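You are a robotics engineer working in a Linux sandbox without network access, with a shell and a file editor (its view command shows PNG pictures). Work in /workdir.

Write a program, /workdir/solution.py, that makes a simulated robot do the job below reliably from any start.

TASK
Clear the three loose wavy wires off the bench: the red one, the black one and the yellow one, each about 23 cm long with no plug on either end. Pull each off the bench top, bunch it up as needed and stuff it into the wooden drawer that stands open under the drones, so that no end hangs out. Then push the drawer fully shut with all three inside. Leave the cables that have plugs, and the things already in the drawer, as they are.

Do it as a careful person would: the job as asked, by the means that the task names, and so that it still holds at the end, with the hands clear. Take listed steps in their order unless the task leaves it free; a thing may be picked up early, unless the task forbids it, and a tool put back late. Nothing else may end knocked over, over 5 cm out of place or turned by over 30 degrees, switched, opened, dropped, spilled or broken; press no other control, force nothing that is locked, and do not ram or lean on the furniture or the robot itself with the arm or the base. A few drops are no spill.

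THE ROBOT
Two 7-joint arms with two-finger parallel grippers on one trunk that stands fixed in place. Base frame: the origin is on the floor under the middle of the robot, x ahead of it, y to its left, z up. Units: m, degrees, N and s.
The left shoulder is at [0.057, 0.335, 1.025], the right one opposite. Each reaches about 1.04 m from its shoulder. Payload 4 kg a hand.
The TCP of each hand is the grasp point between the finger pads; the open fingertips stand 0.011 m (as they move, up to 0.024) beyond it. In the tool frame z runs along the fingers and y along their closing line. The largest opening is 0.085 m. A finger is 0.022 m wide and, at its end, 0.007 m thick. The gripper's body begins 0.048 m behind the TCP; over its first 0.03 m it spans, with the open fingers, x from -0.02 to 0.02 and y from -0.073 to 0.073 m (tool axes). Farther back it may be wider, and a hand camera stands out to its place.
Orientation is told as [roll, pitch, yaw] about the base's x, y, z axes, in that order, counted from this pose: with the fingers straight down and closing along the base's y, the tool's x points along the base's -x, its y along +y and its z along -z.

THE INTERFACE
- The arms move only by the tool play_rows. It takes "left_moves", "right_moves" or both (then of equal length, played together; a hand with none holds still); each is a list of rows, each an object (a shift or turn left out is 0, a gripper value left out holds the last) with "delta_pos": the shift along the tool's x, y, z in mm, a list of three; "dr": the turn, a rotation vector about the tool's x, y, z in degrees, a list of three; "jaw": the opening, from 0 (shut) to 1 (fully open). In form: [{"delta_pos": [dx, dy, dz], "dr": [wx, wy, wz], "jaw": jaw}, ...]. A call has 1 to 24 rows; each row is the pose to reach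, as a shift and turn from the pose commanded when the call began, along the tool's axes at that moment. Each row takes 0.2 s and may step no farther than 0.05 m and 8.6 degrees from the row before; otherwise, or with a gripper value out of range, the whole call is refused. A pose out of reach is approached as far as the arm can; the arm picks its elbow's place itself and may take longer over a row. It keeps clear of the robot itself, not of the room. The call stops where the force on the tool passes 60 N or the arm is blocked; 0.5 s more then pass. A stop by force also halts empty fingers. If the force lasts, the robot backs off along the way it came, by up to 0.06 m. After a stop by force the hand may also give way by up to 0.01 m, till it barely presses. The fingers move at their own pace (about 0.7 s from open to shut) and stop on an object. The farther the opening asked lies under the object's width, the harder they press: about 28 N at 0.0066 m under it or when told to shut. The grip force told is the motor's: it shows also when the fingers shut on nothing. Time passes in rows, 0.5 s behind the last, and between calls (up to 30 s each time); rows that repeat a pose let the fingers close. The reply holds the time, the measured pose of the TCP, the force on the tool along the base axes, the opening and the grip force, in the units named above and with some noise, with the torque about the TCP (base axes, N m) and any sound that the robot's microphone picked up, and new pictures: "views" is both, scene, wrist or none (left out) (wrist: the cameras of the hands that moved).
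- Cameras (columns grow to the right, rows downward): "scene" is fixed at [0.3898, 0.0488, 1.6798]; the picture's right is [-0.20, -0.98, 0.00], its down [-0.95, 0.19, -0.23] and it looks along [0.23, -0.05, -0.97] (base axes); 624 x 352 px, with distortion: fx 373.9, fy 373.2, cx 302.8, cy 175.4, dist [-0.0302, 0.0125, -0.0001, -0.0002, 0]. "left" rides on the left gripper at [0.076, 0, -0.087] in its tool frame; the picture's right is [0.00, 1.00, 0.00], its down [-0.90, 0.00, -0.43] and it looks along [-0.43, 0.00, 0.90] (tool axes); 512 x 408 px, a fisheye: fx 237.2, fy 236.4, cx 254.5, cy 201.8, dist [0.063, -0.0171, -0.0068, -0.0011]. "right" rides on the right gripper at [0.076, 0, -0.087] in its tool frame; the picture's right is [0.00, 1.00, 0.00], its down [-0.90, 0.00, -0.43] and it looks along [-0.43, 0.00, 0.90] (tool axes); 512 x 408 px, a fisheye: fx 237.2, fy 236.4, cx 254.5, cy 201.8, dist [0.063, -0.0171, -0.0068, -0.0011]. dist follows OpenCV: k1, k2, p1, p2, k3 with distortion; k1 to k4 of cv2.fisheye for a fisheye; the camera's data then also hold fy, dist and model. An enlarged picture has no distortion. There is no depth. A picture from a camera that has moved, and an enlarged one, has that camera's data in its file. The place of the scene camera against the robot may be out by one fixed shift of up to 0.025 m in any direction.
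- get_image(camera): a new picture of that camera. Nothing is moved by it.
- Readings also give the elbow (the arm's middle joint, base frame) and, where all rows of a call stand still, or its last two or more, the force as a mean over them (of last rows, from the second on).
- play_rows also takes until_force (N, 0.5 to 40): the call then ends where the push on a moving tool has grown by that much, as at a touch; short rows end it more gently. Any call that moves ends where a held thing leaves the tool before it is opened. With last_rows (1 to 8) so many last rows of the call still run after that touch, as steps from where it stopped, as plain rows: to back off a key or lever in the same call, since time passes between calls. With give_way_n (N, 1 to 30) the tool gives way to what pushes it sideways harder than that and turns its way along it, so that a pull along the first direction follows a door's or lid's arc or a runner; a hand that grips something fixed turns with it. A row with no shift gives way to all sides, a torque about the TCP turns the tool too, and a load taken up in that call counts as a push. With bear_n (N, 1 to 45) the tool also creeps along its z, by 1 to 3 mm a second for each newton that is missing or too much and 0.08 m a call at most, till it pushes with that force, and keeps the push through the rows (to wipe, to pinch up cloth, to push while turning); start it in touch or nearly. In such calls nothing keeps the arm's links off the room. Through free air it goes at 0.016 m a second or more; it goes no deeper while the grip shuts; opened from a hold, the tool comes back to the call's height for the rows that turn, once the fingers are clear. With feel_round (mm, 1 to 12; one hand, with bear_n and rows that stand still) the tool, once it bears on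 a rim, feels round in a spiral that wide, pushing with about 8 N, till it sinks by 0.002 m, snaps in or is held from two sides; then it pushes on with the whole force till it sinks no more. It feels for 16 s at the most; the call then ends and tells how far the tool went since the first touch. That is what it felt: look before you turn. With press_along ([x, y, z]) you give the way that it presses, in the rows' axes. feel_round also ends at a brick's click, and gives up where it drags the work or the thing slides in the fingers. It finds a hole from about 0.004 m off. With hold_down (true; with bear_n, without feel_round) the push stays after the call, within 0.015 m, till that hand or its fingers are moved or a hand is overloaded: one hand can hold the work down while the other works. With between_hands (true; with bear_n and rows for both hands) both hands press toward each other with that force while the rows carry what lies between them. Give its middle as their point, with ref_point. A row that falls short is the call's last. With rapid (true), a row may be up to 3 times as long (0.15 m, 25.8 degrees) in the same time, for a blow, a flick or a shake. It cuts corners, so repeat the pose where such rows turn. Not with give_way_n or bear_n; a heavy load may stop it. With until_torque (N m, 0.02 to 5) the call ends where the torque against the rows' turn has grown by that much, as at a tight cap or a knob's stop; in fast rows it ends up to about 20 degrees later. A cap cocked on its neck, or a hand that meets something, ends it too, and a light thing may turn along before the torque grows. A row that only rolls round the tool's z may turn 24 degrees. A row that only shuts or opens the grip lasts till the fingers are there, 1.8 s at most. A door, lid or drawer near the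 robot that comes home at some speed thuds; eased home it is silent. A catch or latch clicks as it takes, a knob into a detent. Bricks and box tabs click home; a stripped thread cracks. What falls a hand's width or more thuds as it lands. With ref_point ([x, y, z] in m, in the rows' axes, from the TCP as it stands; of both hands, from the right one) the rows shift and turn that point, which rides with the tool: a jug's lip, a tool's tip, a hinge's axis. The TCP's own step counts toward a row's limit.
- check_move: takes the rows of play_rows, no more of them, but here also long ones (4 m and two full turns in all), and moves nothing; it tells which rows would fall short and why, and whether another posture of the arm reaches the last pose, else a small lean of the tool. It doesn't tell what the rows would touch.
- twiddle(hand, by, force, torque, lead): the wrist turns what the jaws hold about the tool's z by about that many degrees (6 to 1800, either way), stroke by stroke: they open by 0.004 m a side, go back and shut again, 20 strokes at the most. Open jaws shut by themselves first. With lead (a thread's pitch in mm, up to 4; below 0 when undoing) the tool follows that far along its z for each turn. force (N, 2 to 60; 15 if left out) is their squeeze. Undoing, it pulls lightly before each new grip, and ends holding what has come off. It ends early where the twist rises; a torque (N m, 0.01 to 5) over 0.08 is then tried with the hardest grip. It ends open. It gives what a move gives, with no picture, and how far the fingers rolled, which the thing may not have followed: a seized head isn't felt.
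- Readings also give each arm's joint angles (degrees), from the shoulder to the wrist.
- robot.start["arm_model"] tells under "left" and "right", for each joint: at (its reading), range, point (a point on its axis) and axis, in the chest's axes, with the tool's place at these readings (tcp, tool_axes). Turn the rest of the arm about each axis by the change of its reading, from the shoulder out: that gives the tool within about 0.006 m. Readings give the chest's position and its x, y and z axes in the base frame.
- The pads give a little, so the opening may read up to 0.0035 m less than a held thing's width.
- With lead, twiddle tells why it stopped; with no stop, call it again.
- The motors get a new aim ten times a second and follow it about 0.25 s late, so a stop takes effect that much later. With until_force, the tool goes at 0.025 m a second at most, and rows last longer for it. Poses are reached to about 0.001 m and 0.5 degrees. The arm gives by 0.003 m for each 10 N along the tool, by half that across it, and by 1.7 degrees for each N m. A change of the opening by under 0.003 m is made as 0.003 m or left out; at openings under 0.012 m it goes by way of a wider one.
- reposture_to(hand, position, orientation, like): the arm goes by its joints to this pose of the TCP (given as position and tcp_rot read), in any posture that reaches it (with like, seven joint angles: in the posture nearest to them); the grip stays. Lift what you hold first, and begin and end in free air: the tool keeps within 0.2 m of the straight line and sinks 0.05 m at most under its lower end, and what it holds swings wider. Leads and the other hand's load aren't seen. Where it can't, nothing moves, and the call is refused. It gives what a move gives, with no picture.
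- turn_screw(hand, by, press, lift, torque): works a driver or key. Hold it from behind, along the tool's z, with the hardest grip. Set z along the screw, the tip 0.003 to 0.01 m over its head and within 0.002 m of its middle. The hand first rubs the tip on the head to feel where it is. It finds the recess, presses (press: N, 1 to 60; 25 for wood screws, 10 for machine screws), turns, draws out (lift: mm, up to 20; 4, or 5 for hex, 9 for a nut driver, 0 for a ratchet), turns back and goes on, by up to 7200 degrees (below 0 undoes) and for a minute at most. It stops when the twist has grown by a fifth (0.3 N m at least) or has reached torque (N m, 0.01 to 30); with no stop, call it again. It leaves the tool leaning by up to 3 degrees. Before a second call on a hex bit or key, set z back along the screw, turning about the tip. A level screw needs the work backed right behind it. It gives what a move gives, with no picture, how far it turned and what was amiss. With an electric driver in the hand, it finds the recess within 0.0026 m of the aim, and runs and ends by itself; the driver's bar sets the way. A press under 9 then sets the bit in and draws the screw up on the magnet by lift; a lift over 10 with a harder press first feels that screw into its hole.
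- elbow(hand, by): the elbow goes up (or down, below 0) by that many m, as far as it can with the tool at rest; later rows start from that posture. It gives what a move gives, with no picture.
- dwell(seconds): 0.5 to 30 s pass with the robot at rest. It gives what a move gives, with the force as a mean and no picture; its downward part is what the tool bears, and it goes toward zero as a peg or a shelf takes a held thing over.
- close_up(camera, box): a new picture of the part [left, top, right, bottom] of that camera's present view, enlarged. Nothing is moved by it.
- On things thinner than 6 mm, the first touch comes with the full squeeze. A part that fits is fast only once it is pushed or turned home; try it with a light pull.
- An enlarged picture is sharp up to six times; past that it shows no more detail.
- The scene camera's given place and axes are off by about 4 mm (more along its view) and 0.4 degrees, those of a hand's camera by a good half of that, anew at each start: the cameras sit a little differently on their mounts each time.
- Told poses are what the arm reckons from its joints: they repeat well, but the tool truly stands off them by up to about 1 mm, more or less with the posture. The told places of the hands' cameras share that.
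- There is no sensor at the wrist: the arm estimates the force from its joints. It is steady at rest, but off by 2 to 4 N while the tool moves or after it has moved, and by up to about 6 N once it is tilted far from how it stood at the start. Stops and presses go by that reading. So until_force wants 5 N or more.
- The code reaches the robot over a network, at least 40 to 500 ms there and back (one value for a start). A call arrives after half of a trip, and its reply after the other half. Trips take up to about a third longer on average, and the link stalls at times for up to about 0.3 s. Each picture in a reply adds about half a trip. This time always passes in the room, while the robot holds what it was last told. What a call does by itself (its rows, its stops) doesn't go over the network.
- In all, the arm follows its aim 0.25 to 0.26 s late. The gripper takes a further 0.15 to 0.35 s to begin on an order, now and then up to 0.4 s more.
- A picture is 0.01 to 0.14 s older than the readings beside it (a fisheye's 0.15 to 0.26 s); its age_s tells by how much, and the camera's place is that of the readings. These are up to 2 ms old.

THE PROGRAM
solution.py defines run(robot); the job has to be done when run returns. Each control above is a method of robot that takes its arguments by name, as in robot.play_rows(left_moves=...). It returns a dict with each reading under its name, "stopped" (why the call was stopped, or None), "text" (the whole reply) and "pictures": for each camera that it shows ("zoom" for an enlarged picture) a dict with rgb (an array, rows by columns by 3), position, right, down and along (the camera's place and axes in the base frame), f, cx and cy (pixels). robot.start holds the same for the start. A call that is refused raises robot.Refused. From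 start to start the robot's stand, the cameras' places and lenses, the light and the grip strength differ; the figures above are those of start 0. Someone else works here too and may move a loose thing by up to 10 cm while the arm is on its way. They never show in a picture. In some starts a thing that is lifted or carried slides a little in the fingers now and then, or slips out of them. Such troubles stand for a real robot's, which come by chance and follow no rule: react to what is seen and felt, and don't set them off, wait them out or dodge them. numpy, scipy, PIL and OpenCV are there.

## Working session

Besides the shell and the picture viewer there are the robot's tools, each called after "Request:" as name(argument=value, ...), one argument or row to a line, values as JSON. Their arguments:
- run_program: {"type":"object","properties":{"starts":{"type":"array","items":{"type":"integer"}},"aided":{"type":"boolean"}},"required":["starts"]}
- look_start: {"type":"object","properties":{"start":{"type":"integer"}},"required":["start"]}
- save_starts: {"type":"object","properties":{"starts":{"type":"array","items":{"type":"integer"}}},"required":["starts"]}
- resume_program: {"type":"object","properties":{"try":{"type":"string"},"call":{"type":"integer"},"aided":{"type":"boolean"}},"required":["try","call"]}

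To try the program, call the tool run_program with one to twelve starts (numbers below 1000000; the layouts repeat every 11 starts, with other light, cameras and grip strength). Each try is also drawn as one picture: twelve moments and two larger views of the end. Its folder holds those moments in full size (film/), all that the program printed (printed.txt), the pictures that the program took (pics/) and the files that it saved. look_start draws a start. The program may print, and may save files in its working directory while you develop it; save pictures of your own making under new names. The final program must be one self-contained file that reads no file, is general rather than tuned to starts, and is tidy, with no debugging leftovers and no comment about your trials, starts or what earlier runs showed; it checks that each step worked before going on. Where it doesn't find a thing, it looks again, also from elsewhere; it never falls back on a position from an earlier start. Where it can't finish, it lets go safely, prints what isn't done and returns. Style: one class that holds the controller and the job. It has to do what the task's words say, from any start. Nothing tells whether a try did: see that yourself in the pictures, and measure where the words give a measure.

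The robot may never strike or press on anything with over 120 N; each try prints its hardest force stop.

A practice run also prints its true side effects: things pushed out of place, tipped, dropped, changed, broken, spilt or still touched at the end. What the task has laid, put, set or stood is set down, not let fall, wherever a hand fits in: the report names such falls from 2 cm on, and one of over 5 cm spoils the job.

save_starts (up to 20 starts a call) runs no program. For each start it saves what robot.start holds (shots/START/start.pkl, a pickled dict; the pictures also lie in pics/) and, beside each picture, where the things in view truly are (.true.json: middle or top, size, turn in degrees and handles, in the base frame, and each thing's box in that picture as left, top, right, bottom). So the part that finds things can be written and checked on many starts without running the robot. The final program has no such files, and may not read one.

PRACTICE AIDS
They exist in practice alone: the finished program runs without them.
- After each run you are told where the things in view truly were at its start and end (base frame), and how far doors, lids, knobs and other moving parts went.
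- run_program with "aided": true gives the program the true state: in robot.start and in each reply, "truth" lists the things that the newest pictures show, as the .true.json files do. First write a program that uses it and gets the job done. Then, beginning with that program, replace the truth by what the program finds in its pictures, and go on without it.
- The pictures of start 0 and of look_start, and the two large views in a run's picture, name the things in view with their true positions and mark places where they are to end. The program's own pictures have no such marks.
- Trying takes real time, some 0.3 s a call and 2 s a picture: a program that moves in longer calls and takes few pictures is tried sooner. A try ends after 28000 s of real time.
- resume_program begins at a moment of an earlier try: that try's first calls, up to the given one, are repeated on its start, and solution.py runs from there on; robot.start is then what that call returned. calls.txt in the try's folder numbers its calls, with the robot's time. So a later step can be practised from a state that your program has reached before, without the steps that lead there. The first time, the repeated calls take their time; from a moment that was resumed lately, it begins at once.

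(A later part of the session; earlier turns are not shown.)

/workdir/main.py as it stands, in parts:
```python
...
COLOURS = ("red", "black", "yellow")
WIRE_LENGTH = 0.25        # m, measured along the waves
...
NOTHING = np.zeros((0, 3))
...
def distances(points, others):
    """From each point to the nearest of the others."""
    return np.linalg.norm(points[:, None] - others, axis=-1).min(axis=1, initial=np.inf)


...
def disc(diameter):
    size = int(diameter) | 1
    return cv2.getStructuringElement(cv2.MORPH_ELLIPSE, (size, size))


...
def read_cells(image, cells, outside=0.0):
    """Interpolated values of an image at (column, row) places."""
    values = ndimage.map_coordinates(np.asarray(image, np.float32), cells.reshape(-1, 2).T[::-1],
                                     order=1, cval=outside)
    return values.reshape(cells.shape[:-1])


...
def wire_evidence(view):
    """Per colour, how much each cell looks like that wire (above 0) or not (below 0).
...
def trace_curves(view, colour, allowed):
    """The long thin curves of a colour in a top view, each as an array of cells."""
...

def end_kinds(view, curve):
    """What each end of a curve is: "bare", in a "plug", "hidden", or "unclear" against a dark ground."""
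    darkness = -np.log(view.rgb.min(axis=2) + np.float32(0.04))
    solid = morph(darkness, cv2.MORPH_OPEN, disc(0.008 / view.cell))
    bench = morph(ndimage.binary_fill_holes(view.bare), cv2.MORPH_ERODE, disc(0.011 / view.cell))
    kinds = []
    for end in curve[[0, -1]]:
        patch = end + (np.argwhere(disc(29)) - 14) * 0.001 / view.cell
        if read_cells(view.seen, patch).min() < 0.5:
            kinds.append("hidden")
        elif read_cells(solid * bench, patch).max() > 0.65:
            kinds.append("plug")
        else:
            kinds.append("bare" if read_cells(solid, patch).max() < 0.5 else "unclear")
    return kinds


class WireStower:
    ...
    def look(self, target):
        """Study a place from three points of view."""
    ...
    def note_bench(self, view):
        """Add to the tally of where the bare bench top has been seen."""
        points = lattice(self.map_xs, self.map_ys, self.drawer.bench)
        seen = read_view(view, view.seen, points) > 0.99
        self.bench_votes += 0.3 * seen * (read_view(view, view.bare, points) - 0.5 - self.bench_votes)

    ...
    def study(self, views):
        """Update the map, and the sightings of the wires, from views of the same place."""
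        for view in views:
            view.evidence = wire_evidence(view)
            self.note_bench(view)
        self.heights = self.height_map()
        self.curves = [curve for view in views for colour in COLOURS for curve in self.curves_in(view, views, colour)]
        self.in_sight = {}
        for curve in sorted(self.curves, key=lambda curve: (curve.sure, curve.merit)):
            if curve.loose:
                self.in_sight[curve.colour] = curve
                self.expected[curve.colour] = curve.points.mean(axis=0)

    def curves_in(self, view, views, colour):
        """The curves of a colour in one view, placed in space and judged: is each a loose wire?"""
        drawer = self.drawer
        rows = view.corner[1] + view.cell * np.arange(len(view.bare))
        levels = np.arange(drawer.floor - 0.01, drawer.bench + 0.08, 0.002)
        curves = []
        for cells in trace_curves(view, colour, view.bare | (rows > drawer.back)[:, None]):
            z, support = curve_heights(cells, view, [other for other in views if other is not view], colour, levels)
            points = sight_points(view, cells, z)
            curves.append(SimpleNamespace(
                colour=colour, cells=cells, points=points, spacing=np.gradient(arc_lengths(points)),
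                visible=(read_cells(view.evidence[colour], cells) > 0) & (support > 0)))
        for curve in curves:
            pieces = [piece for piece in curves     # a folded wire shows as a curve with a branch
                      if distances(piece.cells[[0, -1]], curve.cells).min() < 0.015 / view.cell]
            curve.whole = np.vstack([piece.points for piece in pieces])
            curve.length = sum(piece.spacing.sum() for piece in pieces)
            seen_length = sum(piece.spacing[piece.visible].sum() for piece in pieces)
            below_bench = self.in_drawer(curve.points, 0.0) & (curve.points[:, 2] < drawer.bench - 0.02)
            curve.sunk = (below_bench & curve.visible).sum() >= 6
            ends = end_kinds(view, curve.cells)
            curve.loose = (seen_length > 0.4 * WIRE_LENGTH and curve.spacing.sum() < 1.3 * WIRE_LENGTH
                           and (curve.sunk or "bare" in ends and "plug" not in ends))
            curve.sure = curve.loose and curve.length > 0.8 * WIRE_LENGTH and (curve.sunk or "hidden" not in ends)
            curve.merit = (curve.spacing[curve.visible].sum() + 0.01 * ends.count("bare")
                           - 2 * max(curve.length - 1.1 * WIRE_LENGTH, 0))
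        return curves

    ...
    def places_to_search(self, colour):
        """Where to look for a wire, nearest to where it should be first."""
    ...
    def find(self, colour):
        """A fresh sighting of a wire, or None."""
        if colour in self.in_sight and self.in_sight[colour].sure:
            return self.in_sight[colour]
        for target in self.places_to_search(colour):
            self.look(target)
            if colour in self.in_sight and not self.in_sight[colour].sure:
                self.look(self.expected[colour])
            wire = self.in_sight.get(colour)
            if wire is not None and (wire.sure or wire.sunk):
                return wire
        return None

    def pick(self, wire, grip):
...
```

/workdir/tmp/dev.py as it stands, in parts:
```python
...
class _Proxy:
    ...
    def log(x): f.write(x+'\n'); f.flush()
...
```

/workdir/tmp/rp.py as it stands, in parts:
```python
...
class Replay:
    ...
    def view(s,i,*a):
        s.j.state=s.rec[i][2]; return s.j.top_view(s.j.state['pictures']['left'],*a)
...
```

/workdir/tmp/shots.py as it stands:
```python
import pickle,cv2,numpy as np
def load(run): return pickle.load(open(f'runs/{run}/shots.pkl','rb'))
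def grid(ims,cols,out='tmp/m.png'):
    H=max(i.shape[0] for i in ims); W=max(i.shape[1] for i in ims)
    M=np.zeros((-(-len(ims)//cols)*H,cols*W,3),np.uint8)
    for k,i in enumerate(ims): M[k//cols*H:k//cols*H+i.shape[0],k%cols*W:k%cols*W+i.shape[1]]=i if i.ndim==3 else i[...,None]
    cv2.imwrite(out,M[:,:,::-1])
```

Request:
run_program(
  starts=[31,32,33,34,35,36],
)

```text
start 31: the program ran to its end; ended at 223 s after 87 calls; force stops 0; side effects: none; picture: runs/011_start31/film.png
truly, at the start (base frame, m): spare red lead middle [0.898, 0.374, 0.762]; lead drawer middle [0.629, -0.019, 0.657], slid to 0.3 (shut 0.0, open 0.32); spare black lead middle [0.948, 0.324, 0.762]; spare yellow lead middle [0.997, 0.275, 0.762]; blue drone motor one middle [0.612, -0.119, 0.908], turned to -0.0 degrees (shut 0.0, open 360.0); skid drone motor three middle [0.655, -0.418, 0.901], turned to 0.0 degrees (shut 0.0, open 360.0); adapter cord middle [0.605, -0.314, 0.766]; two-pin plug middle [0.547, -0.372, 0.767], turned -131.0 degrees; grey battery plug middle [0.677, -0.219, 0.764], turned 138.0 degrees; grey battery black lead middle [0.717, -0.185, 0.766]; blue drone motor four middle [0.751, -0.418, 0.927], turned to -0.0 degrees (shut 0.0, open 360.0); grey battery red lead middle [0.721, -0.191, 0.766]; mains adapter middle [0.637, -0.4, 0.775], turned 91.0 degrees; blue-armed drone middle [0.824, -0.228, 0.88], turned -135.0 degrees; black pigtail lead middle [0.785, -0.201, 0.762]; black wire reel middle [0.477, -0.107, 0.647], turned -135.0 degrees
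truly, at the end (base frame, m): lead drawer middle [0.841, -0.231, 0.657], slid to 0.0 (shut 0.0, open 0.32); blue drone motor one middle [0.612, -0.119, 0.908], turned to -0.0 degrees (shut 0.0, open 360.0); red battery plug middle [0.807, -0.107, 0.764], turned -101.0 degrees; blue drone motor two middle [0.9, -0.034, 0.882], turned to 0.0 degrees (shut 0.0, open 360.0); blue battery middle [0.894, -0.053, 0.773], turned 131.0 degrees; slim battery middle [0.916, -0.026, 0.777], turned 123.0 degrees; grey battery middle [0.795, -0.157, 0.77], turned 38.0 degrees; red battery red lead middle [0.868, -0.107, 0.766]; grey battery black lead middle [0.717, -0.185, 0.766]; red battery black lead middle [0.864, -0.113, 0.766]; skid drone motor three middle [0.655, -0.418, 0.901], turned to 0.0 degrees (shut 0.0, open 360.0); grey battery red lead middle [0.721, -0.191, 0.766]; big battery middle [0.955, -0.027, 0.778], turned 117.0 degrees; printer power key middle [0.339, -0.535, 0.784], slid to -0.0 (shut 0.0, open 0.002); two-pin plug middle [0.547, -0.372, 0.767], turned -131.0 degrees; grey battery plug middle [0.677, -0.219, 0.764], turned 138.0 degrees
truly, parts that move: lead drawer slides from 0 (shut) to 320 (open) mm: 300 at the start, -0 to 300 on the way, 0 at the end; blue drone motor one turns from 0 (shut) to 360 (open) degrees: -0 at the start, -0 to -0 on the way, -0 at the end; skid drone motor three turns from 0 (shut) to 360 (open) degrees: 0 at the start, 0 to 0 on the way, 0 at the end; blue drone motor four turns from 0 (shut) to 360 (open) degrees: -0 at the start, -0 to -0 on the way, -0 at the end; printer power key slides from 0 (shut) to 2 (open) mm: -0 at the start, -0 to -0 on the way, -0 at the end; printer preheat key slides from 0 (shut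) to 2 (open) mm: -0 at the start, -0 to -0 on the way, -0 at the end; printer start key slides from 0 (shut) to 2 (open) mm: -0 at the start, -0 to -0 on the way, -0 at the end; blue drone motor two turns from 0 (shut) to 360 (open) degrees: 0 at the start, 0 to 0 on the way, 0 at the end
All three wires are in the shut drawer.

start 32: the program ran to its end; ended at 263 s after 99 calls; force stops 0; side effects: none; picture: runs/011_start32/film.png
truly, at the start (base frame, m): spare red lead middle [0.898, 0.303, 0.762]; lead drawer middle [0.629, -0.089, 0.657], slid to 0.3 (shut 0.0, open 0.32); spare black lead middle [0.948, 0.254, 0.762]; spare yellow lead middle [0.997, 0.204, 0.762]; blue drone motor one middle [0.612, -0.19, 0.908], turned to -0.0 degrees (shut 0.0, open 360.0); adapter cord middle [0.605, -0.385, 0.766]; grey battery plug middle [0.677, -0.289, 0.764], turned 138.0 degrees; skid drone motor three middle [0.655, -0.489, 0.901], turned to 0.0 degrees (shut 0.0, open 360.0); two-pin plug middle [0.547, -0.443, 0.767], turned -131.0 degrees; grey battery black lead middle [0.717, -0.256, 0.766]; grey battery red lead middle [0.721, -0.261, 0.766]; mains adapter middle [0.637, -0.471, 0.775], turned 91.0 degrees; blue drone motor four middle [0.751, -0.489, 0.927], turned to -0.0 degrees (shut 0.0, open 360.0); blue-armed drone middle [0.824, -0.298, 0.88], turned -135.0 degrees; black pigtail lead middle [0.785, -0.272, 0.762]; grey battery middle [0.795, -0.228, 0.77], turned 38.0 degrees
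truly, at the end (base frame, m): lead drawer middle [0.841, -0.302, 0.657], slid to 0.0 (shut 0.0, open 0.32); blue drone motor one middle [0.612, -0.19, 0.908], turned to -0.0 degrees (shut 0.0, open 360.0); red battery plug middle [0.807, -0.177, 0.764], turned -101.0 degrees; blue drone motor two middle [0.9, -0.105, 0.882], turned to 0.0 degrees (shut 0.0, open 360.0); blue battery middle [0.894, -0.124, 0.773], turned 131.0 degrees; slim battery middle [0.916, -0.097, 0.777], turned 123.0 degrees; grey battery middle [0.795, -0.228, 0.77], turned 38.0 degrees; grey battery black lead middle [0.717, -0.256, 0.766]; red battery red lead middle [0.868, -0.178, 0.766]; red battery black lead middle [0.864, -0.184, 0.766]; grey battery red lead middle [0.721, -0.261, 0.766]; big battery middle [0.955, -0.098, 0.778], turned 117.0 degrees; grey battery plug middle [0.677, -0.289, 0.764], turned 138.0 degrees; skid drone motor three middle [0.655, -0.489, 0.901], turned to 0.0 degrees (shut 0.0, open 360.0); black pigtail lead middle [0.785, -0.272, 0.762]; long usb cable middle [1.01, 0.024, 0.779]
truly, parts that move: lead drawer slides from 0 (shut) to 320 (open) mm: 300 at the start, -0 to 300 on the way, 0 at the end; blue drone motor one turns from 0 (shut) to 360 (open) degrees: -0 at the start, -0 to -0 on the way, -0 at the end; skid drone motor three turns from 0 (shut) to 360 (open) degrees: 0 at the start, 0 to 0 on the way, 0 at the end; blue drone motor four turns from 0 (shut) to 360 (open) degrees: -0 at the start, -0 to -0 on the way, -0 at the end; printer power key slides from 0 (shut) to 2 (open) mm: -0 at the start, -0 to -0 on the way, -0 at the end; blue drone motor two turns from 0 (shut) to 360 (open) degrees: 0 at the start, 0 to 0 on the way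, 0 at the end; black drone motor one turns from 0 (shut) to 360 (open) degrees: -0 at the start, -0 to -0 on the way, -0 at the end; tool drawer slides from 0 (shut) to 320 (open) mm: 0 at the start, 0 to 0 on the way, 0 at the end
All three wires are in the shut drawer.

start 33: the program ran to its end; ended at 177 s after 72 calls; force stops 0; side effects: none; picture: runs/011_start33/film.png
truly, at the start (base frame, m): spare red lead middle [0.898, 0.374, 0.762]; lead drawer middle [0.629, -0.019, 0.657], slid to 0.3 (shut 0.0, open 0.32); spare black lead middle [0.948, 0.324, 0.762]; spare yellow lead middle [0.997, 0.275, 0.762]; blue drone motor one middle [0.612, -0.119, 0.908], turned to -0.0 degrees (shut 0.0, open 360.0); adapter cord middle [0.605, -0.314, 0.766]; two-pin plug middle [0.547, -0.372, 0.767], turned -131.0 degrees; grey battery plug middle [0.677, -0.219, 0.764], turned 138.0 degrees; grey battery black lead middle [0.717, -0.185, 0.766]; grey battery red lead middle [0.721, -0.191, 0.766]; mains adapter middle [0.637, -0.4, 0.775], turned 91.0 degrees; blue drone motor four middle [0.751, -0.418, 0.927], turned to -0.0 degrees (shut 0.0, open 360.0); black wire reel middle [0.477, -0.107, 0.647], turned -135.0 degrees; blue-armed drone middle [0.824, -0.228, 0.88], turned -135.0 degrees; black pigtail lead middle [0.785, -0.201, 0.762]; grey battery middle [0.795, -0.157, 0.77], turned 38.0 degrees
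truly, at the end (base frame, m): lead drawer middle [0.841, -0.231, 0.657], slid to 0.0 (shut 0.0, open 0.32); blue drone motor one middle [0.612, -0.119, 0.908], turned to -0.0 degrees (shut 0.0, open 360.0); red battery plug middle [0.807, -0.107, 0.764], turned -101.0 degrees; blue drone motor two middle [0.9, -0.034, 0.882], turned to 0.0 degrees (shut 0.0, open 360.0); blue battery middle [0.894, -0.053, 0.773], turned 131.0 degrees; slim battery middle [0.916, -0.026, 0.777], turned 123.0 degrees; grey battery middle [0.795, -0.157, 0.77], turned 38.0 degrees; red battery red lead middle [0.868, -0.107, 0.766]; grey battery black lead middle [0.717, -0.185, 0.766]; red battery black lead middle [0.864, -0.113, 0.766]; grey battery red lead middle [0.721, -0.191, 0.766]; skid drone motor three middle [0.655, -0.418, 0.901], turned to 0.0 degrees (shut 0.0, open 360.0); big battery middle [0.955, -0.027, 0.778], turned 117.0 degrees; printer power key middle [0.339, -0.535, 0.784], slid to -0.0 (shut 0.0, open 0.002); grey battery plug middle [0.677, -0.219, 0.764], turned 138.0 degrees; two-pin plug middle [0.547, -0.372, 0.767], turned -131.0 degrees
truly, parts that move: lead drawer slides from 0 (shut) to 320 (open) mm: 300 at the start, -0 to 300 on the way, 0 at the end; blue drone motor one turns from 0 (shut) to 360 (open) degrees: -0 at the start, -0 to -0 on the way, -0 at the end; blue drone motor four turns from 0 (shut) to 360 (open) degrees: -0 at the start, -0 to -0 on the way, -0 at the end; printer power key slides from 0 (shut) to 2 (open) mm: -0 at the start, -0 to -0 on the way, -0 at the end; printer preheat key slides from 0 (shut) to 2 (open) mm: -0 at the start, -0 to -0 on the way, -0 at the end; printer start key slides from 0 (shut) to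 2 (open) mm: -0 at the start, -0 to -0 on the way, -0 at the end; skid drone motor three turns from 0 (shut) to 360 (open) degrees: 0 at the start, 0 to 0 on the way, 0 at the end; blue drone motor two turns from 0 (shut) to 360 (open) degrees: 0 at the start, 0 to 0 on the way, 0 at the end
All three wires are in the shut drawer.

start 34: the program ran to its end; ended at 211 s after 75 calls; force stops 0; side effects: none; picture: runs/011_start34/film.png
truly, at the start (base frame, m): spare red lead middle [0.898, 0.303, 0.762]; lead drawer middle [0.629, -0.089, 0.657], slid to 0.3 (shut 0.0, open 0.32); spare black lead middle [0.948, 0.254, 0.762]; spare yellow lead middle [0.997, 0.204, 0.762]; blue drone motor one middle [0.612, -0.19, 0.908], turned to -0.0 degrees (shut 0.0, open 360.0); skid drone motor three middle [0.655, -0.489, 0.901], turned to 0.0 degrees (shut 0.0, open 360.0); adapter cord middle [0.605, -0.385, 0.766]; two-pin plug middle [0.547, -0.443, 0.767], turned -131.0 degrees; grey battery plug middle [0.677, -0.289, 0.764], turned 138.0 degrees; mains adapter middle [0.637, -0.471, 0.775], turned 91.0 degrees; grey battery black lead middle [0.717, -0.256, 0.766]; grey battery red lead middle [0.721, -0.261, 0.766]; blue drone motor four middle [0.751, -0.489, 0.927], turned to -0.0 degrees (shut 0.0, open 360.0); blue-armed drone middle [0.824, -0.298, 0.88], turned -135.0 degrees; black pigtail lead middle [0.785, -0.272, 0.762]; grey battery middle [0.795, -0.228, 0.77], turned 38.0 degrees
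truly, at the end (base frame, m): lead drawer middle [0.841, -0.302, 0.657], slid to 0.0 (shut 0.0, open 0.32); blue drone motor one middle [0.612, -0.19, 0.908], turned to -0.0 degrees (shut 0.0, open 360.0); red battery plug middle [0.807, -0.177, 0.764], turned -101.0 degrees; blue drone motor two middle [0.9, -0.105, 0.882], turned to 0.0 degrees (shut 0.0, open 360.0); blue battery middle [0.894, -0.124, 0.773], turned 131.0 degrees; slim battery middle [0.916, -0.097, 0.777], turned 123.0 degrees; grey battery middle [0.795, -0.228, 0.77], turned 38.0 degrees; red battery red lead middle [0.868, -0.178, 0.766]; grey battery black lead middle [0.717, -0.256, 0.766]; red battery black lead middle [0.864, -0.184, 0.766]; grey battery red lead middle [0.721, -0.261, 0.766]; big battery middle [0.955, -0.098, 0.778], turned 117.0 degrees; grey battery plug middle [0.677, -0.289, 0.764], turned 138.0 degrees; skid drone motor three middle [0.655, -0.489, 0.901], turned to 0.0 degrees (shut 0.0, open 360.0); black pigtail lead middle [0.785, -0.272, 0.762]; long usb cable middle [1.01, 0.024, 0.779]
truly, parts that move: lead drawer slides from 0 (shut) to 320 (open) mm: 300 at the start, -0 to 300 on the way, 0 at the end; blue drone motor one turns from 0 (shut) to 360 (open) degrees: -0 at the start, -0 to -0 on the way, -0 at the end; skid drone motor three turns from 0 (shut) to 360 (open) degrees: 0 at the start, 0 to 0 on the way, 0 at the end; blue drone motor four turns from 0 (shut) to 360 (open) degrees: -0 at the start, -0 to -0 on the way, -0 at the end; printer power key slides from 0 (shut) to 2 (open) mm: -0 at the start, -0 to -0 on the way, -0 at the end; printer preheat key slides from 0 (shut) to 2 (open) mm: -0 at the start, -0 to -0 on the way, -0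 at the end; blue drone motor two turns from 0 (shut) to 360 (open) degrees: 0 at the start, 0 to 0 on the way, 0 at the end; black drone motor one turns from 0 (shut) to 360 (open) degrees: -0 at the start, -0 to -0 on the way, -0 at the end
All three wires are in the shut drawer.

start 35: the program ran to its end; ended at 252 s after 102 calls; force stops 0; side effects: none; picture: runs/011_start35/film.png
truly, at the start (base frame, m): spare red lead middle [0.934, 0.339, 0.762]; lead drawer middle [0.665, -0.054, 0.657], slid to 0.3 (shut 0.0, open 0.32); spare black lead middle [0.983, 0.289, 0.762]; spare yellow lead middle [1.033, 0.24, 0.762]; blue drone motor one middle [0.648, -0.154, 0.908], turned to -0.0 degrees (shut 0.0, open 360.0); adapter cord middle [0.641, -0.349, 0.766]; two-pin plug middle [0.582, -0.408, 0.767], turned -131.0 degrees; grey battery plug middle [0.712, -0.254, 0.764], turned 138.0 degrees; skid drone motor three middle [0.691, -0.453, 0.901], turned to 0.0 degrees (shut 0.0, open 360.0); grey battery black lead middle [0.752, -0.221, 0.766]; grey battery red lead middle [0.756, -0.226, 0.766]; black wire reel middle [0.513, -0.143, 0.647], turned -135.0 degrees; mains adapter middle [0.673, -0.435, 0.775], turned 91.0 degrees; red wire reel middle [0.576, -0.079, 0.647], turned -135.0 degrees; blue drone motor four middle [0.787, -0.453, 0.927], turned to -0.0 degrees (shut 0.0, open 360.0); blue-armed drone middle [0.86, -0.263, 0.88], turned -135.0 degrees
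truly, at the end (base frame, m): spare red lead middle [0.855, 0.213, 0.761]; lead drawer middle [0.665, -0.054, 0.657], slid to 0.3 (shut 0.0, open 0.32); spare black lead middle [0.782, 0.0, 0.637]; spare yellow lead middle [0.808, -0.014, 0.637]; blue drone motor one middle [0.648, -0.154, 0.908], turned to -0.0 degrees (shut 0.0, open 360.0); green landing foot middle [0.725, 0.098, 0.65], turned -135.0 degrees; blue landing foot middle [0.675, 0.048, 0.65], turned -135.0 degrees; red landing foot middle [0.626, -0.001, 0.65], turned -135.0 degrees; blue drone motor two middle [0.935, -0.07, 0.882], turned to 0.0 degrees (shut 0.0, open 360.0); red battery plug middle [0.843, -0.142, 0.764], turned -101.0 degrees; red wire reel middle [0.576, -0.079, 0.647], turned -135.0 degrees; blue battery middle [0.929, -0.089, 0.773], turned 131.0 degrees; slim battery middle [0.951, -0.062, 0.777], turned 123.0 degrees; grey battery middle [0.83, -0.192, 0.77], turned 38.0 degrees; grey battery black lead middle [0.752, -0.221, 0.766]; red battery red lead middle [0.903, -0.142, 0.766]
truly, parts that move: lead drawer slides from 0 (shut) to 320 (open) mm: 300 at the start, 300 to 300 on the way, 300 at the end; blue drone motor one turns from 0 (shut) to 360 (open) degrees: -0 at the start, -0 to -0 on the way, -0 at the end; skid drone motor three turns from 0 (shut) to 360 (open) degrees: 0 at the start, 0 to 0 on the way, 0 at the end; blue drone motor four turns from 0 (shut) to 360 (open) degrees: -0 at the start, -0 to -0 on the way, -0 at the end; printer power key slides from 0 (shut) to 2 (open) mm: -0 at the start, -0 to -0 on the way, -0 at the end; printer preheat key slides from 0 (shut) to 2 (open) mm: -0 at the start, -0 to -0 on the way, -0 at the end; printer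 start key slides from 0 (shut) to 2 (open) mm: -0 at the start, -0 to -0 on the way, -0 at the end; blue drone motor two turns from 0 (shut) to 360 (open) degrees: 0 at the start, 0 to 0 on the way, 0 at the end
The red wire was not found.
Not done: the red wire is not in the drawer; the drawer is not shut.

start 36: the program ran to its end; ended at 210 s after 86 calls; force stops 0; side effects: none; picture: runs/011_start36/film.png
truly, at the start (base frame, m): spare red lead middle [0.898, 0.374, 0.762]; lead drawer middle [0.629, -0.019, 0.657], slid to 0.3 (shut 0.0, open 0.32); spare black lead middle [0.948, 0.324, 0.762]; spare yellow lead middle [0.997, 0.275, 0.762]; blue drone motor one middle [0.612, -0.119, 0.908], turned to -0.0 degrees (shut 0.0, open 360.0); skid drone motor three middle [0.655, -0.418, 0.901], turned to 0.0 degrees (shut 0.0, open 360.0); adapter cord middle [0.605, -0.314, 0.766]; two-pin plug middle [0.547, -0.372, 0.767], turned -131.0 degrees; grey battery plug middle [0.677, -0.219, 0.764], turned 138.0 degrees; mains adapter middle [0.637, -0.4, 0.775], turned 91.0 degrees; blue drone motor four middle [0.751, -0.418, 0.927], turned to -0.0 degrees (shut 0.0, open 360.0); grey battery black lead middle [0.717, -0.185, 0.766]; grey battery red lead middle [0.721, -0.191, 0.766]; blue-armed drone middle [0.824, -0.228, 0.88], turned -135.0 degrees; black pigtail lead middle [0.785, -0.201, 0.762]; blue landing foot middle [0.64, 0.084, 0.65], turned -135.0 degrees
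truly, at the end (base frame, m): lead drawer middle [0.841, -0.231, 0.657], slid to 0.0 (shut 0.0, open 0.32); blue drone motor one middle [0.612, -0.119, 0.908], turned to -0.0 degrees (shut 0.0, open 360.0); red battery plug middle [0.807, -0.107, 0.764], turned -101.0 degrees; blue drone motor two middle [0.9, -0.034, 0.882], turned to 0.0 degrees (shut 0.0, open 360.0); blue battery middle [0.894, -0.053, 0.773], turned 131.0 degrees; slim battery middle [0.916, -0.026, 0.777], turned 123.0 degrees; grey battery middle [0.795, -0.157, 0.77], turned 38.0 degrees; red battery red lead middle [0.868, -0.107, 0.766]; grey battery black lead middle [0.717, -0.185, 0.766]; red battery black lead middle [0.864, -0.113, 0.766]; grey battery red lead middle [0.721, -0.191, 0.766]; skid drone motor three middle [0.655, -0.418, 0.901], turned to 0.0 degrees (shut 0.0, open 360.0); big battery middle [0.955, -0.027, 0.778], turned 117.0 degrees; printer power key middle [0.339, -0.535, 0.784], slid to -0.0 (shut 0.0, open 0.002); two-pin plug middle [0.547, -0.372, 0.767], turned -131.0 degrees; grey battery plug middle [0.677, -0.219, 0.764], turned 138.0 degrees
truly, parts that move: lead drawer slides from 0 (shut) to 320 (open) mm: 300 at the start, -0 to 300 on the way, 0 at the end; blue drone motor one turns from 0 (shut) to 360 (open) degrees: -0 at the start, -0 to -0 on the way, -0 at the end; skid drone motor three turns from 0 (shut) to 360 (open) degrees: 0 at the start, 0 to 0 on the way, 0 at the end; blue drone motor four turns from 0 (shut) to 360 (open) degrees: -0 at the start, -0 to -0 on the way, -0 at the end; printer power key slides from 0 (shut) to 2 (open) mm: -0 at the start, -0 to -0 on the way, -0 at the end; printer preheat key slides from 0 (shut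) to 2 (open) mm: -0 at the start, -0 to -0 on the way, -0 at the end; printer start key slides from 0 (shut) to 2 (open) mm: -0 at the start, -0 to -0 on the way, -0 at the end; blue drone motor two turns from 0 (shut) to 360 (open) degrees: 0 at the start, 0 to 0 on the way, 0 at the end
All three wires are in the shut drawer.
```

```bash
cd /workdir && python3 tmp/st.py 011; grep -v '^  #' runs/011_start35/log.txt | cut -c1-260 | head -40
```

```text
011_start31 bench=0.76 front_top=0.735 rim=0.724 floor=0.638 L 
   h-7/t30 s-13 -> 0.068,-0.029 h-35/t30 off 1 dz+0 pick=T [TRICK slip at [0.22 0.03 0.86] w=0.0] lay=F L 
   h-36/t30 s-12 -> 0.068,-0.019 h-35/t30 off 1 dz-3(no touch) pick=T [TRICK slip at [ 0.07 -0.02  0.76] w=0.0] lay=F L IN L 
   h-12/t40 s-13 -> 0.064,-0.007 h-30/t40 off 0 dz+0 pick=T dz-3 lay=T L IN L 
   h-20/t55 s-13 -> 0.061,-0.015 h-30/t50 off 0 dz-1 pick=T dz+0 lay=T L IN IN IN IN All three wires are in the shut drawer.
011_start32 bench=0.753 front_top=0.725 rim=0.712 floor=0.63 L 
   h-10/t30 s-13 -> 0.064,-0.017 h-31/t40 off 1 dz+7 pick=T dz+5 lay=T L IN L 
   h-13/t45 s-13 -> 0.064,0.003 h-26/t40 off 2 dz+6 pick=T [TRICK slip at [0.16 0.02 0.86] w=0.0] lay=F L 
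   h-23/t30 s-12 -> 0.068,-0.009 h-31/t30 off 1 dz-2(no touch) pick=T [TRICK slip at [ 0.13 -0.    0.8 ] w=0.0] lay=F L 
   h-27/t30 s-12 -> 0.068,0.001 h-26/t30 off 1 dz+0(no touch) pick=T [TRICK slip at [0.07 0.   0.76] w=0.0] lay=F L IN L 
   h-27/t55 s-13 -> 0.071,-0.014 h-31/t50 off 2 dz+6 pick=T [TRICK slip at [ 0.09 -0.02  0.85] w=0.0] lay=F L IN IN IN IN dz+67(no touch) All three wires are in the shut drawer.
011_start33 bench=0.758 front_top=0.731 rim=0.719 floor=0.635 L 
   h-5/t30 s-12 -> 0.041,-0.015 h-30/t50 off 0 dz+3 pick=T dz+0 lay=T L IN L 
   h-16/t40 s-13 -> 0.045,-0.016 h-35/t40 off 0 dz+2 pick=T [TRICK slip at [ 0.08 -0.01  0.85] w=0.0] lay=F L IN L 
   h-19/t55 s-13 -> 0.051,-0.025 h-30/t50 off 0 dz+3 pick=T [TRICK slip at [ 0.05 -0.03  0.81] w=0.0] lay=F L IN IN IN IN dz+67(no touch) thud All three wires are in the shut drawer.
011_start34 bench=0.75 front_top=0.727 rim=0.712 floor=0.628 L 
   h-10/t30 s-13 -> 0.078,-0.039 h-36/t30 off 0 dz+10 pick=T dz+9 lay=T L IN L 
   h-14/t45 s-13 -> 0.074,-0.027 h-31/t40 off 0 dz+10 pick=T dz+7 lay=T L IN L 
   h-28/t55 s-14 -> 0.071,-0.034 h-31/t50 off 1 dz+10 pick=T dz+11 lay=T L IN IN IN IN All three wires are in the shut drawer.
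011_start35 bench=0.761 front_top=0.737 rim=0.723 floor=0.639 L 
   h-12/t35 s-13 -> 0.088,-0.039 h-32/t30 off 1 dz+3 pick=F L 
   h-13/t35 s-13 -> 0.088,-0.039 h-32/t30 off 0 dz+0 pick=T [TRICK slip at [0.32 0.05 0.86] w=0.0] lay=F L L L L L L L L L 
   h-16/t50 s-13 -> 0.08,-0.035 h-27/t50 off 0 dz-1 pick=T [TRICK slip at [ 0.1  -0.03  0.86] w=0.0] lay=F L IN L 
   h-30/t64 s-14 -> 0.091,-0.054 h-32/t50 off 0 dz+0 pick=T [TRICK slip at [ 0.29 -0.04  0.87] w=0.0] lay=F L 
   h-27/t40 s-12 -> 0.071,-0.044 h-32/t50 off 0 dz-1(no touch) pick=T [TRICK slip at [ 0.11 -0.04  0.82] w=0.0] lay=F L IN IN IN The red wire was not found.
Not done: th
011_start36 bench=0.758 front_top=0.727 rim=0.718 floor=0.632 L 
   h-8/t30 s-13 -> 0.048,0.001 h-29/t30 off 2 dz+2 pick=T [TRICK slip at [0.05 0.   0.84] w=0.0] lay=F L IN L 
   h-14/t40 s-13 -> 0.044,-0.006 h-34/t40 off 2 dz+1 pick=T dz+3 lay=T L IN L 
   h-19/t55 s-13 -> 0.04,-0.005 h-29/t50 off 2 dz+2 pick=T [TRICK slip at [ 0.14 -0.    0.86] w=0.0] lay=F L 
   h-35/t30 s-12 -> 0.048,-0.009 h-34/t30 off 1 dz+2 pick=T dz+6 lay=T L IN IN IN IN thud All three wires are in the shut drawer.
< measure_drawer [0.5s] left=-0.252 right=0.24 back=-0.16 front=0.167 bench=0.761 front_top=0.737 rim=0.723 floor=0.639
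> stow (red)
> look ([0.464 0.089 0.766])
     sees colour=black visible=1.0 length=0.255 sunk=0.0 sure=1.0 merit=0.275 box=(array([0.348, 0.007, 0.767]), array([0.576, 0.037, 0.769]))
     sees colour=red visible=1.0 length=0.26 sunk=0.0 sure=1.0 merit=0.28 box=(array([0.347, 0.077, 0.765]), array([0.58 , 0.107, 0.767]))
     sees colour=yellow visible=1.0 length=0.258 sunk=0.0 sure=1.0 merit=0.278 box=(array([ 0.347, -0.064,  0.765]), array([ 0.578, -0.034,  0.767]))
< find [1.7s] colour=red visible=1.0 length=0.26 sunk=0.0 sure=1.0 merit=0.28 box=(array([0.347, 0.077, 0.765]), array([0.58 , 0.107, 0.767]))
< is_stowed [0.0s] False
< plan_grip [0.1s] point=[0.463 0.106 0.767] place=[0.459 0.107 0.787] axes=-12.447 tilt=35.0 span=[-0.127  0.129] depth=0.015 opening=0.028
< plan_lay [0.0s] ([ 0.088 -0.039  0.665], h-32/t30)
< offset_at_hover [0.1s] [ 0.     0.001 -0.   ]
< pick [0.1s] False
> let_go ()
> look ([0.463 0.091 0.767])
     sees colour=red visible=1.0 length=0.26 sunk=0.0 sure=1.0 merit=0.28 box=(array([0.347, 0.077, 0.763]), array([0.578, 0.109, 0.768]))
     sees colour=black visible=1.0 length=0.257 sunk=0.0 sure=1.0 merit=0.277 box=(array([0.348, 0.006, 0.763]), array([0.578, 0.036, 0.765]))
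     sees colour=yellow visible=1.0 length=0.259 sunk=0.0 sure=1.0 merit=0.279 box=(array([ 0.346, -0.067,  0.763]), array([ 0.579, -0.036,  0.763]))
< find [1.7s] colour=red visible=1.0 length=0.26 sunk=0.0 sure=1.0 merit=0.28 box=(array([0.347, 0.077, 0.763]), array([0.578, 0.109, 0.768]))
< is_stowed [0.0s] False
< plan_grip [0.1s] point=[0.465 0.109 0.765] place=[0.46  0.11  0.787] axes=-12.659 tilt=35.0 span=[-0.129  0.128] depth=0.015 opening=0.028
< plan_lay [0.0s] ([ 0.088 -0.039  0.665], h-32/t30)
< offset_at_hover [0.1s] [-0. -0. -0.]
< pick [0.1s] True
TRICK slip at [0.32 0.05 0.86] w=0.0
< lay [0.0s] False
> let_go ()
> look ([0.319 0.054 0.761])
     sees colour=yellow visible=1.0 length=0.267 sunk=0.0 sure=1.0 merit=0.287 box=(array([ 0.347, -0.067,  0.759]), array([ 0.584, -0.033,  0.767]))
     sees colour=black visible=1.0 length=0.26 sunk=0.0 sure=1.0 merit=0.28 box=(array([0.348, 0.006, 0.765]), array([0.58 , 0.037, 0.767]))
> look ([0.36  0.06  0.761])
     sees colour=red visible=1.0 length=0.192 sunk=0.0 sure=0.0 merit=0.202 box=(array([0.261, 0.025, 0.766]), array([0.431, 0.074, 0.767]))
     sees colour=yellow visible=1.0 length=0.26 sunk=0.0 sure=1.0 merit=0.28 box=(array([ 0.347, -0.065,  0.765]), array([ 0.581, -0.035,  0.769]))
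     sees colour=black visible=1.0 length=0.259 sunk=0.0 sure=1.0 merit=0.279 box=(array([0.348, 0.007, 0.765]), array([0.58 , 0.037, 0.769]))
> look ([0.347 0.051 0.767])
     sees colour=red visible=1.0 length=0.21 sunk=0.0 sure=0.0 merit=0.22 box=(array([0.243, 0.024, 0.765]), array([0.431, 0.073, 0.765]))
     sees colour=yellow visible=1.0 length=0.26 sunk=0.0 sure=1.0 merit=0.28 box=(array([ 0.348, -0.066,  0.763]), array([ 0.577, -0.034,  0.769]))
     sees colour=black visible=1.0 length=0.266 sunk=0.0 sure=1.0 merit=0.286 box=(array([0.347, 0.006, 0.763]), array([0.583, 0.037, 0.771]))
> look ([0.24  0.003 0.723])
     sees colour=yellow visible=1.0 length=0.162 sunk=0.0 sure=0.0 merit=0.172 box=(array([ 0.349, -0.06 ,  0.765]), array([ 0.493, -0.035,  0.767]))
     sees colour=black visible=1.0 length=0.166 sunk=0.0 sure=0.0 merit=0.176 box=(array([0.348, 0.011, 0.762]), array([0.497, 0.036, 0.767]))
```

```bash
cd /workdir && sed -n '1,200p' runs/011_start35/log.txt | grep -n -B1 -A9 'offset_at_hover' | head -14 | sed 's/j=\[[^]]*\]//' | cut -c1-420; python3 tmp/rp.py 011_start35:2:1 011_start35:4:1
```

```text
20-  #10 play_rows n=7 {'views': 'wrist'} t=37.0 p=[0.458 0.106 0.837] F=[-1.2, -1.8, 2.9] w=0.0281  el=1.1369 stop=None 
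21:< offset_at_hover [0.1s] [ 0.     0.001 -0.   ]
22-  #11 play_rows n=2 {} t=38.4 p=[0.46  0.109 0.809] F=[0.4, -1.0, 2.1] w=0.0281  el=1.127 stop=None 
23-  #12 play_rows n=19 {'until_force': 6} t=41.5 p=[0.46  0.109 0.79 ] F=[1.0, -3.4, 2.1] w=0.0281  el=1.116 stop=stopped in row 12 (left hand): the force on the tool changed by as much as was asked; the commanded pose now lies on the row's line, as far along as the tool got 
24-  #13 play_rows n=2 {} t=43.3 p=[0.46  0.108 0.789] F=[1.1, -3.5, 2.0] w=0.0  el=1.116 stop=None 
25-< pick [0.1s] False
26-> let_go ()
27-  #14 play_rows n=2 {} t=44.9 p=[0.46  0.108 0.789] F=[1.0, -3.6, 2.1] w=0.02  el=1.116 stop=None 
28-  #15 play_rows n=4 {} t=46.6 p=[0.459 0.109 0.851] F=[-1.1, -1.3, 3.5] w=0.02  el=1.143 stop=None 
29-  #16 elbow n=0 {'hand': 'left', 'by': 0.1} t=47.6 p=[0.459 0.109 0.851] F=[-1.1, -1.5, 3.7] w=0.02  el=1.143 stop=None 
30-> look ([0.463 0.091 0.767])
--
41-  #20 play_rows n=7 {'views': 'wrist'} t=57.8 p=[0.461 0.109 0.836] F=[-1.7, -0.5, 0.5] w=0.0281  el=1.1359 stop=None 
42:< offset_at_hover [0.1s] [-0. -0. -0.]
011_start35:2:1 yellow 0.265 1.0 True [ 0.349 -0.067  0.757] [ 0.588 -0.033  0.767]
011_start35:2:1 black 0.259 1.0 True [0.348 0.007 0.765] [0.581 0.037 0.767]
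011_start35:4:1 yellow 0.27 0.98 True [ 0.347 -0.067  0.761] [ 0.586 -0.035  0.77 ]
011_start35:4:1 black 0.266 1.0 True [0.348 0.006 0.759] [0.585 0.036 0.767]
```

View /workdir/tmp/m.png

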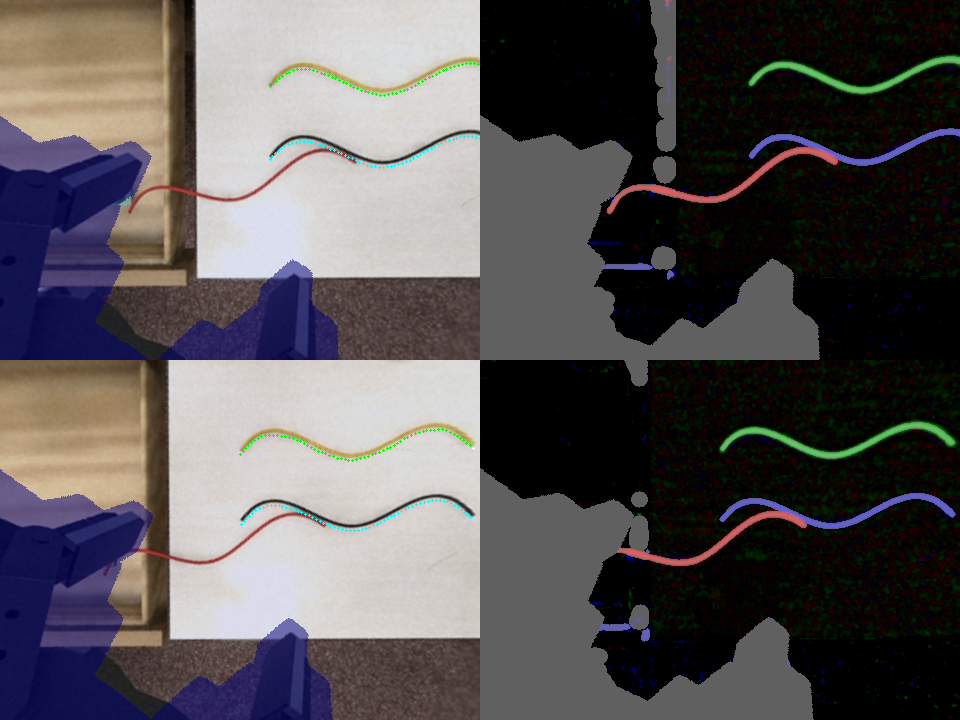

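```bash
cd /workdir && cat > tmp/ends.py <<'E'
import sys; sys.path.insert(0,'tmp')
import main, rp, numpy as np
orig=main.end_kinds
def spy(view,curve,*a):
    k=orig(view,curve,*a); print('    ',(view.corner+curve[[0,-1]]*view.cell).round(2).tolist(),len(curve)*4,k); return k
r=rp.Replay(sys.argv[1]); main.end_kinds=spy
for n in sys.argv[2:]:
    print('look',n); r.look(int(n)); print({c:(round(w.length,2),w.sure) for c,w in r.j.in_sight.items()})
E
python3 tmp/ends.py 011_start35 2 | grep -v "\-0.0[3-7]\]"
cat > tmp/reg.py <<'E'
# regression over all recorded looks: which curves count as loose / sure
import sys,glob,pickle,os; sys.path.insert(0,'tmp')
from multiprocessing import Pool
import rp, numpy as np, cv2
cv2.setNumThreads(1)
def one(run):
    r=rp.Replay(run); out={}
    for n in range(len(r.looks)):
        r.look(n)
        out[run,n]=({c:(round(w.length,2),bool(w.sure),bool(w.sunk),w.points.mean(0).round(2).tolist()) for c,w in r.j.in_sight.items()},
                    [(c.colour,round(c.length,2),bool(c.sure),c.points.mean(0).round(2).tolist()) for c in r.j.curves if c.loose and c.points[:,1].mean()<-0.095 and not c.sunk])
    return out
if __name__=='__main__':
    runs=[os.path.basename(d) for d in sorted(glob.glob('runs/0*')) if int(os.path.basename(d)[:3])>=8 and os.path.exists(d+'/rec.pkl')]
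    res={}
    with Pool(os.cpu_count()) as p:
        for o in p.map(one,runs,1): res.update(o)
    pickle.dump(res,open(sys.argv[1],'wb')); print(len(res),'looks')
    if len(sys.argv)>2:
        old=pickle.load(open(sys.argv[2],'rb'))
        for k in res:
            if k in old:
                for c in ('red','black','yellow'):
                    a,b=old[k][0].get(c),res[k][0].get(c)
                    if (a is None)!=(b is None) or a and (a[1:3]!=b[1:3] or abs(a[0]-b[0])>0.03): print(k,c,a,'->',b)
    for k in res:
        if res[k][1]: print('suspect',k,res[k][1])
E
nproc; time OMP_NUM_THREADS=1 python3 tmp/reg.py tmp/reg_old.pkl
```

```text
look 2
     [[0.21, 0.08], [0.43, 0.03]] 260 ['unclear', 'unclear']
     [[0.32, -0.19], [0.43, -0.15]] 124 ['hidden', 'hidden']
     [[0.35, 0.03], [0.58, 0.02]] 260 ['bare', 'bare']
     [[0.21, 0.08], [0.43, 0.03]] 260 ['hidden', 'unclear']
     [[0.45, -0.19], [0.5, -0.19]] 48 ['hidden', 'hidden']
     [[0.31, -0.19], [0.53, -0.15]] 232 ['hidden', 'plug']
     [[0.35, 0.03], [0.59, 0.02]] 264 ['bare', 'bare']
     [[0.2, 0.14], [0.25, 0.14]] 48 ['hidden', 'unclear']
     [[0.21, 0.08], [0.43, 0.03]] 260 ['unclear', 'unclear']
     [[0.35, 0.03], [0.58, 0.02]] 264 ['bare', 'bare']
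     [[0.32, -0.18], [0.43, -0.15]] 124 ['hidden', 'hidden']
{'yellow': (np.float64(0.27), True), 'black': (np.float64(0.26), True)}
2
196 looks
real	3m30.128s
user	6m39.428s
sys	0m6.377s
```

```bash
cd /workdir && python3 - <<'E'
s=open('main.py').read()
def rep(a,b):
    global s
    assert s.count(a)==1,(s.count(a),a)
    s=s.replace(a,b)
rep('''def end_kinds(view, curve):
    """What each end of a curve is: "bare", in a "plug", "hidden", or "unclear" against a dark ground."""
''','''def end_kinds(view, curve, colour):
    """What each end of a curve is: "bare", in a "plug", "hidden", or "unclear" against a dark ground."""
    neighbours = [cells for other in COLOURS if other != colour for cells in view.curves[other]]
    crossings = curve[distances(curve, np.vstack(neighbours + [NOTHING[:, :2]])) < 0.008 / view.cell]
''')
rep('''        patch = end + (np.argwhere(disc(29)) - 14) * 0.001 / view.cell
        if read_cells(view.seen, patch).min() < 0.5:
            kinds.append("hidden")
        elif read_cells(solid * bench, patch).max() > 0.65:
            kinds.append("plug")
        else:
            kinds.append("bare" if read_cells(solid, patch).max() < 0.5 else "unclear")
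''','''        patch = end + (np.argwhere(disc(29)) - 14) * 0.001 / view.cell
        lumps = read_cells(solid, patch) * (distances(patch, crossings) > 0.01 / view.cell)
        if read_cells(view.seen, patch).min() < 0.5:
            kinds.append("hidden")
        elif (lumps * read_cells(bench, patch)).max() > 0.65:
            kinds.append("plug")
        else:
            kinds.append("bare" if lumps.max() < 0.5 else "unclear")
''')
rep('''            view.evidence = wire_evidence(view)
            self.note_bench(view)
''','''            self.note_bench(view)
            view.evidence = wire_evidence(view)
            rows = view.corner[1] + view.cell * np.arange(len(view.bare))
            allowed = view.bare | (rows > self.drawer.back)[:, None]
            view.curves = {colour: trace_curves(view, colour, allowed) for colour in COLOURS}
''')
rep('''        rows = view.corner[1] + view.cell * np.arange(len(view.bare))
        levels = np.arange''','''        levels = np.arange''')
rep('''trace_curves(view, colour, view.bare | (rows > drawer.back)[:, None]):''','''view.curves[colour]:''')
rep('''end_kinds(view, curve.cells)''','''end_kinds(view, curve.cells, colour)''')
rep('''        """A fresh sighting of a wire, or None."""
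        if colour in self.in_sight and self.in_sight[colour].sure:
            return self.in_sight[colour]
        for target in self.places_to_search(colour):
            self.look(target)
            if colour in self.in_sight and not self.in_sight[colour].sure:
                self.look(self.expected[colour])
            wire = self.in_sight.get(colour)
            if wire is not None and (wire.sure or wire.sunk):
                return wire
        return None
''','''        """A fresh sighting of a wire, or None. One that shows only a part is the last resort."""
        if colour in self.in_sight and self.in_sight[colour].sure:
            return self.in_sight[colour]
        partial = {}
        for target in self.places_to_search(colour):
            self.look(target)
            if colour in self.in_sight and not self.in_sight[colour].sure:
                target = self.expected[colour]
                self.look(target)
            wire = self.in_sight.get(colour)
            if wire is not None and (wire.sure or wire.sunk):
                return wire
            if wire is not None and wire.length > 0.6 * WIRE_LENGTH:
                partial[wire.merit] = target
        if not partial or colour in self.stowed:
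            return None
        self.look(partial[max(partial)])
        return self.in_sight.get(colour)
''')
open('main.py','w').write(s)
E
python3 tmp/ends.py 011_start35 2 | grep -v "\-0.0[3-7]\]"; time OMP_NUM_THREADS=1 python3 tmp/reg.py tmp/reg_new.pkl tmp/reg_old.pkl
```

```text
look 2
     [[0.21, 0.08], [0.43, 0.03]] 260 ['unclear', 'bare']
     [[0.32, -0.19], [0.43, -0.15]] 124 ['hidden', 'hidden']
     [[0.35, 0.03], [0.58, 0.02]] 260 ['bare', 'bare']
     [[0.21, 0.08], [0.43, 0.03]] 260 ['hidden', 'bare']
     [[0.45, -0.19], [0.5, -0.19]] 48 ['hidden', 'hidden']
     [[0.31, -0.19], [0.53, -0.15]] 232 ['hidden', 'plug']
     [[0.35, 0.03], [0.59, 0.02]] 264 ['bare', 'bare']
     [[0.2, 0.14], [0.25, 0.14]] 48 ['hidden', 'unclear']
     [[0.21, 0.08], [0.43, 0.03]] 260 ['unclear', 'bare']
     [[0.35, 0.03], [0.58, 0.02]] 264 ['bare', 'bare']
     [[0.32, -0.18], [0.43, -0.15]] 124 ['hidden', 'hidden']
{'yellow': (np.float64(0.27), True), 'red': (np.float64(0.26), True), 'black': (np.float64(0.26), True)}
196 looks
('011_start35', 2) red None -> (np.float64(0.26), True, False, [0.32, 0.05, 0.77])
('011_start35', 3) red (np.float64(0.19), False, False, [0.35, 0.05, 0.77]) -> (np.float64(0.26), True, False, [0.32, 0.06, 0.77])
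('011_start35', 4) red None -> (np.float64(0.25), True, False, [0.32, 0.05, 0.77])
('011_start35', 5) red None -> (np.float64(0.26), True, False, [0.32, 0.05, 0.77])
('011_start35', 6) red (np.float64(0.12), False, False, [0.38, 0.04, 0.77]) -> (np.float64(0.19), False, False, [0.35, 0.05, 0.76])
real	2m11.082s
user	4m11.989s
sys	0m5.135s
```

```bash
cd /workdir && python3 - <<'E'
s=open('main.py').read()
def rep(a,b):
    global s
    assert s.count(a)==1,(s.count(a),a)
    s=s.replace(a,b)
rep('''            self.look(target)
            if colour in self.in_sight and not self.in_sight[colour].sure:
                target = self.expected[colour]
                self.look(target)
            wire = self.in_sight.get(colour)
            if wire is not None and (wire.sure or wire.sunk):
                return wire
            if wire is not None and wire.length > 0.6 * WIRE_LENGTH:
                partial[wire.merit] = target
''','''            for _ in range(2):
                self.look(target)
                wire = self.in_sight.get(colour)
                if wire is None or wire.sure:
                    break
                if wire.length > 0.6 * WIRE_LENGTH:
                    partial[wire.merit] = target
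                target = self.expected[colour]
            if wire is not None and (wire.sure or wire.sunk):
                return wire
''')
open('main.py','w').write(s)
E
python3 - <<'E'
import glob,re,numpy as np
for d in sorted(glob.glob('/workdir/runs/0*')):
    if int(d.split('/')[-1][:3])<8: continue
    t=open(d+'/log.txt').read()
    back=float(re.search(r'back=(\S+)',t)[1]); right=float(re.search(r'right=(\S+)',t)[1])
    out=[]
    for c in ('red','black','yellow'):
        m=re.search(r'< find \S+ colour=%s .*box=\(array\(\[(.*?)\]\), array\(\[(.*?)\]'%c,t)
        if m:
            a=np.array(m[1].split(','),float); b=np.array(m[2].split(','),float); out.append(((a+b)/2)[:2]-[right,back])
    print(d.split('/')[-1],np.round(np.array(out)*100).astype(int).tolist())
E
```

```text
008_start16 [[22, 25], [22, 18], [22, 11]]
008_start17 [[22, 24], [22, 17], [22, 10]]
008_start18 [[23, 25], [23, 18], [22, 11]]
009_start19 [[22, 25], [22, 18], [22, 11]]
009_start20 [[23, 25], [22, 18], [22, 11]]
009_start21 [[23, 25], [22, 18], [22, 10]]
009_start22 [[23, 25], [23, 18], [23, 11]]
009_start23 [[22, 24], [23, 17], [22, 10]]
009_start24 [[22, 24], [22, 17], [22, 10]]
010_start25 [[22, 24], [22, 17], [22, 10]]
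010_start26 [[22, 24], [22, 17], [22, 11]]
010_start27 [[23, 25], [23, 18], [23, 11]]
010_start28 [[23, 24], [22, 17], [22, 10]]
010_start29 [[22, 25], [22, 18], [22, 11]]
010_start30 [[22, 24], [22, 18], [22, 10]]
011_start31 [[22, 25], [23, 18], [22, 11]]
011_start32 [[23, 24], [23, 17], [22, 10]]
011_start33 [[22, 24], [23, 17], [22, 11]]
011_start34 [[23, 25], [22, 18], [22, 11]]
011_start35 [[22, 25], [22, 18], [22, 11]]
011_start36 [[22, 25], [22, 18], [22, 11]]
```

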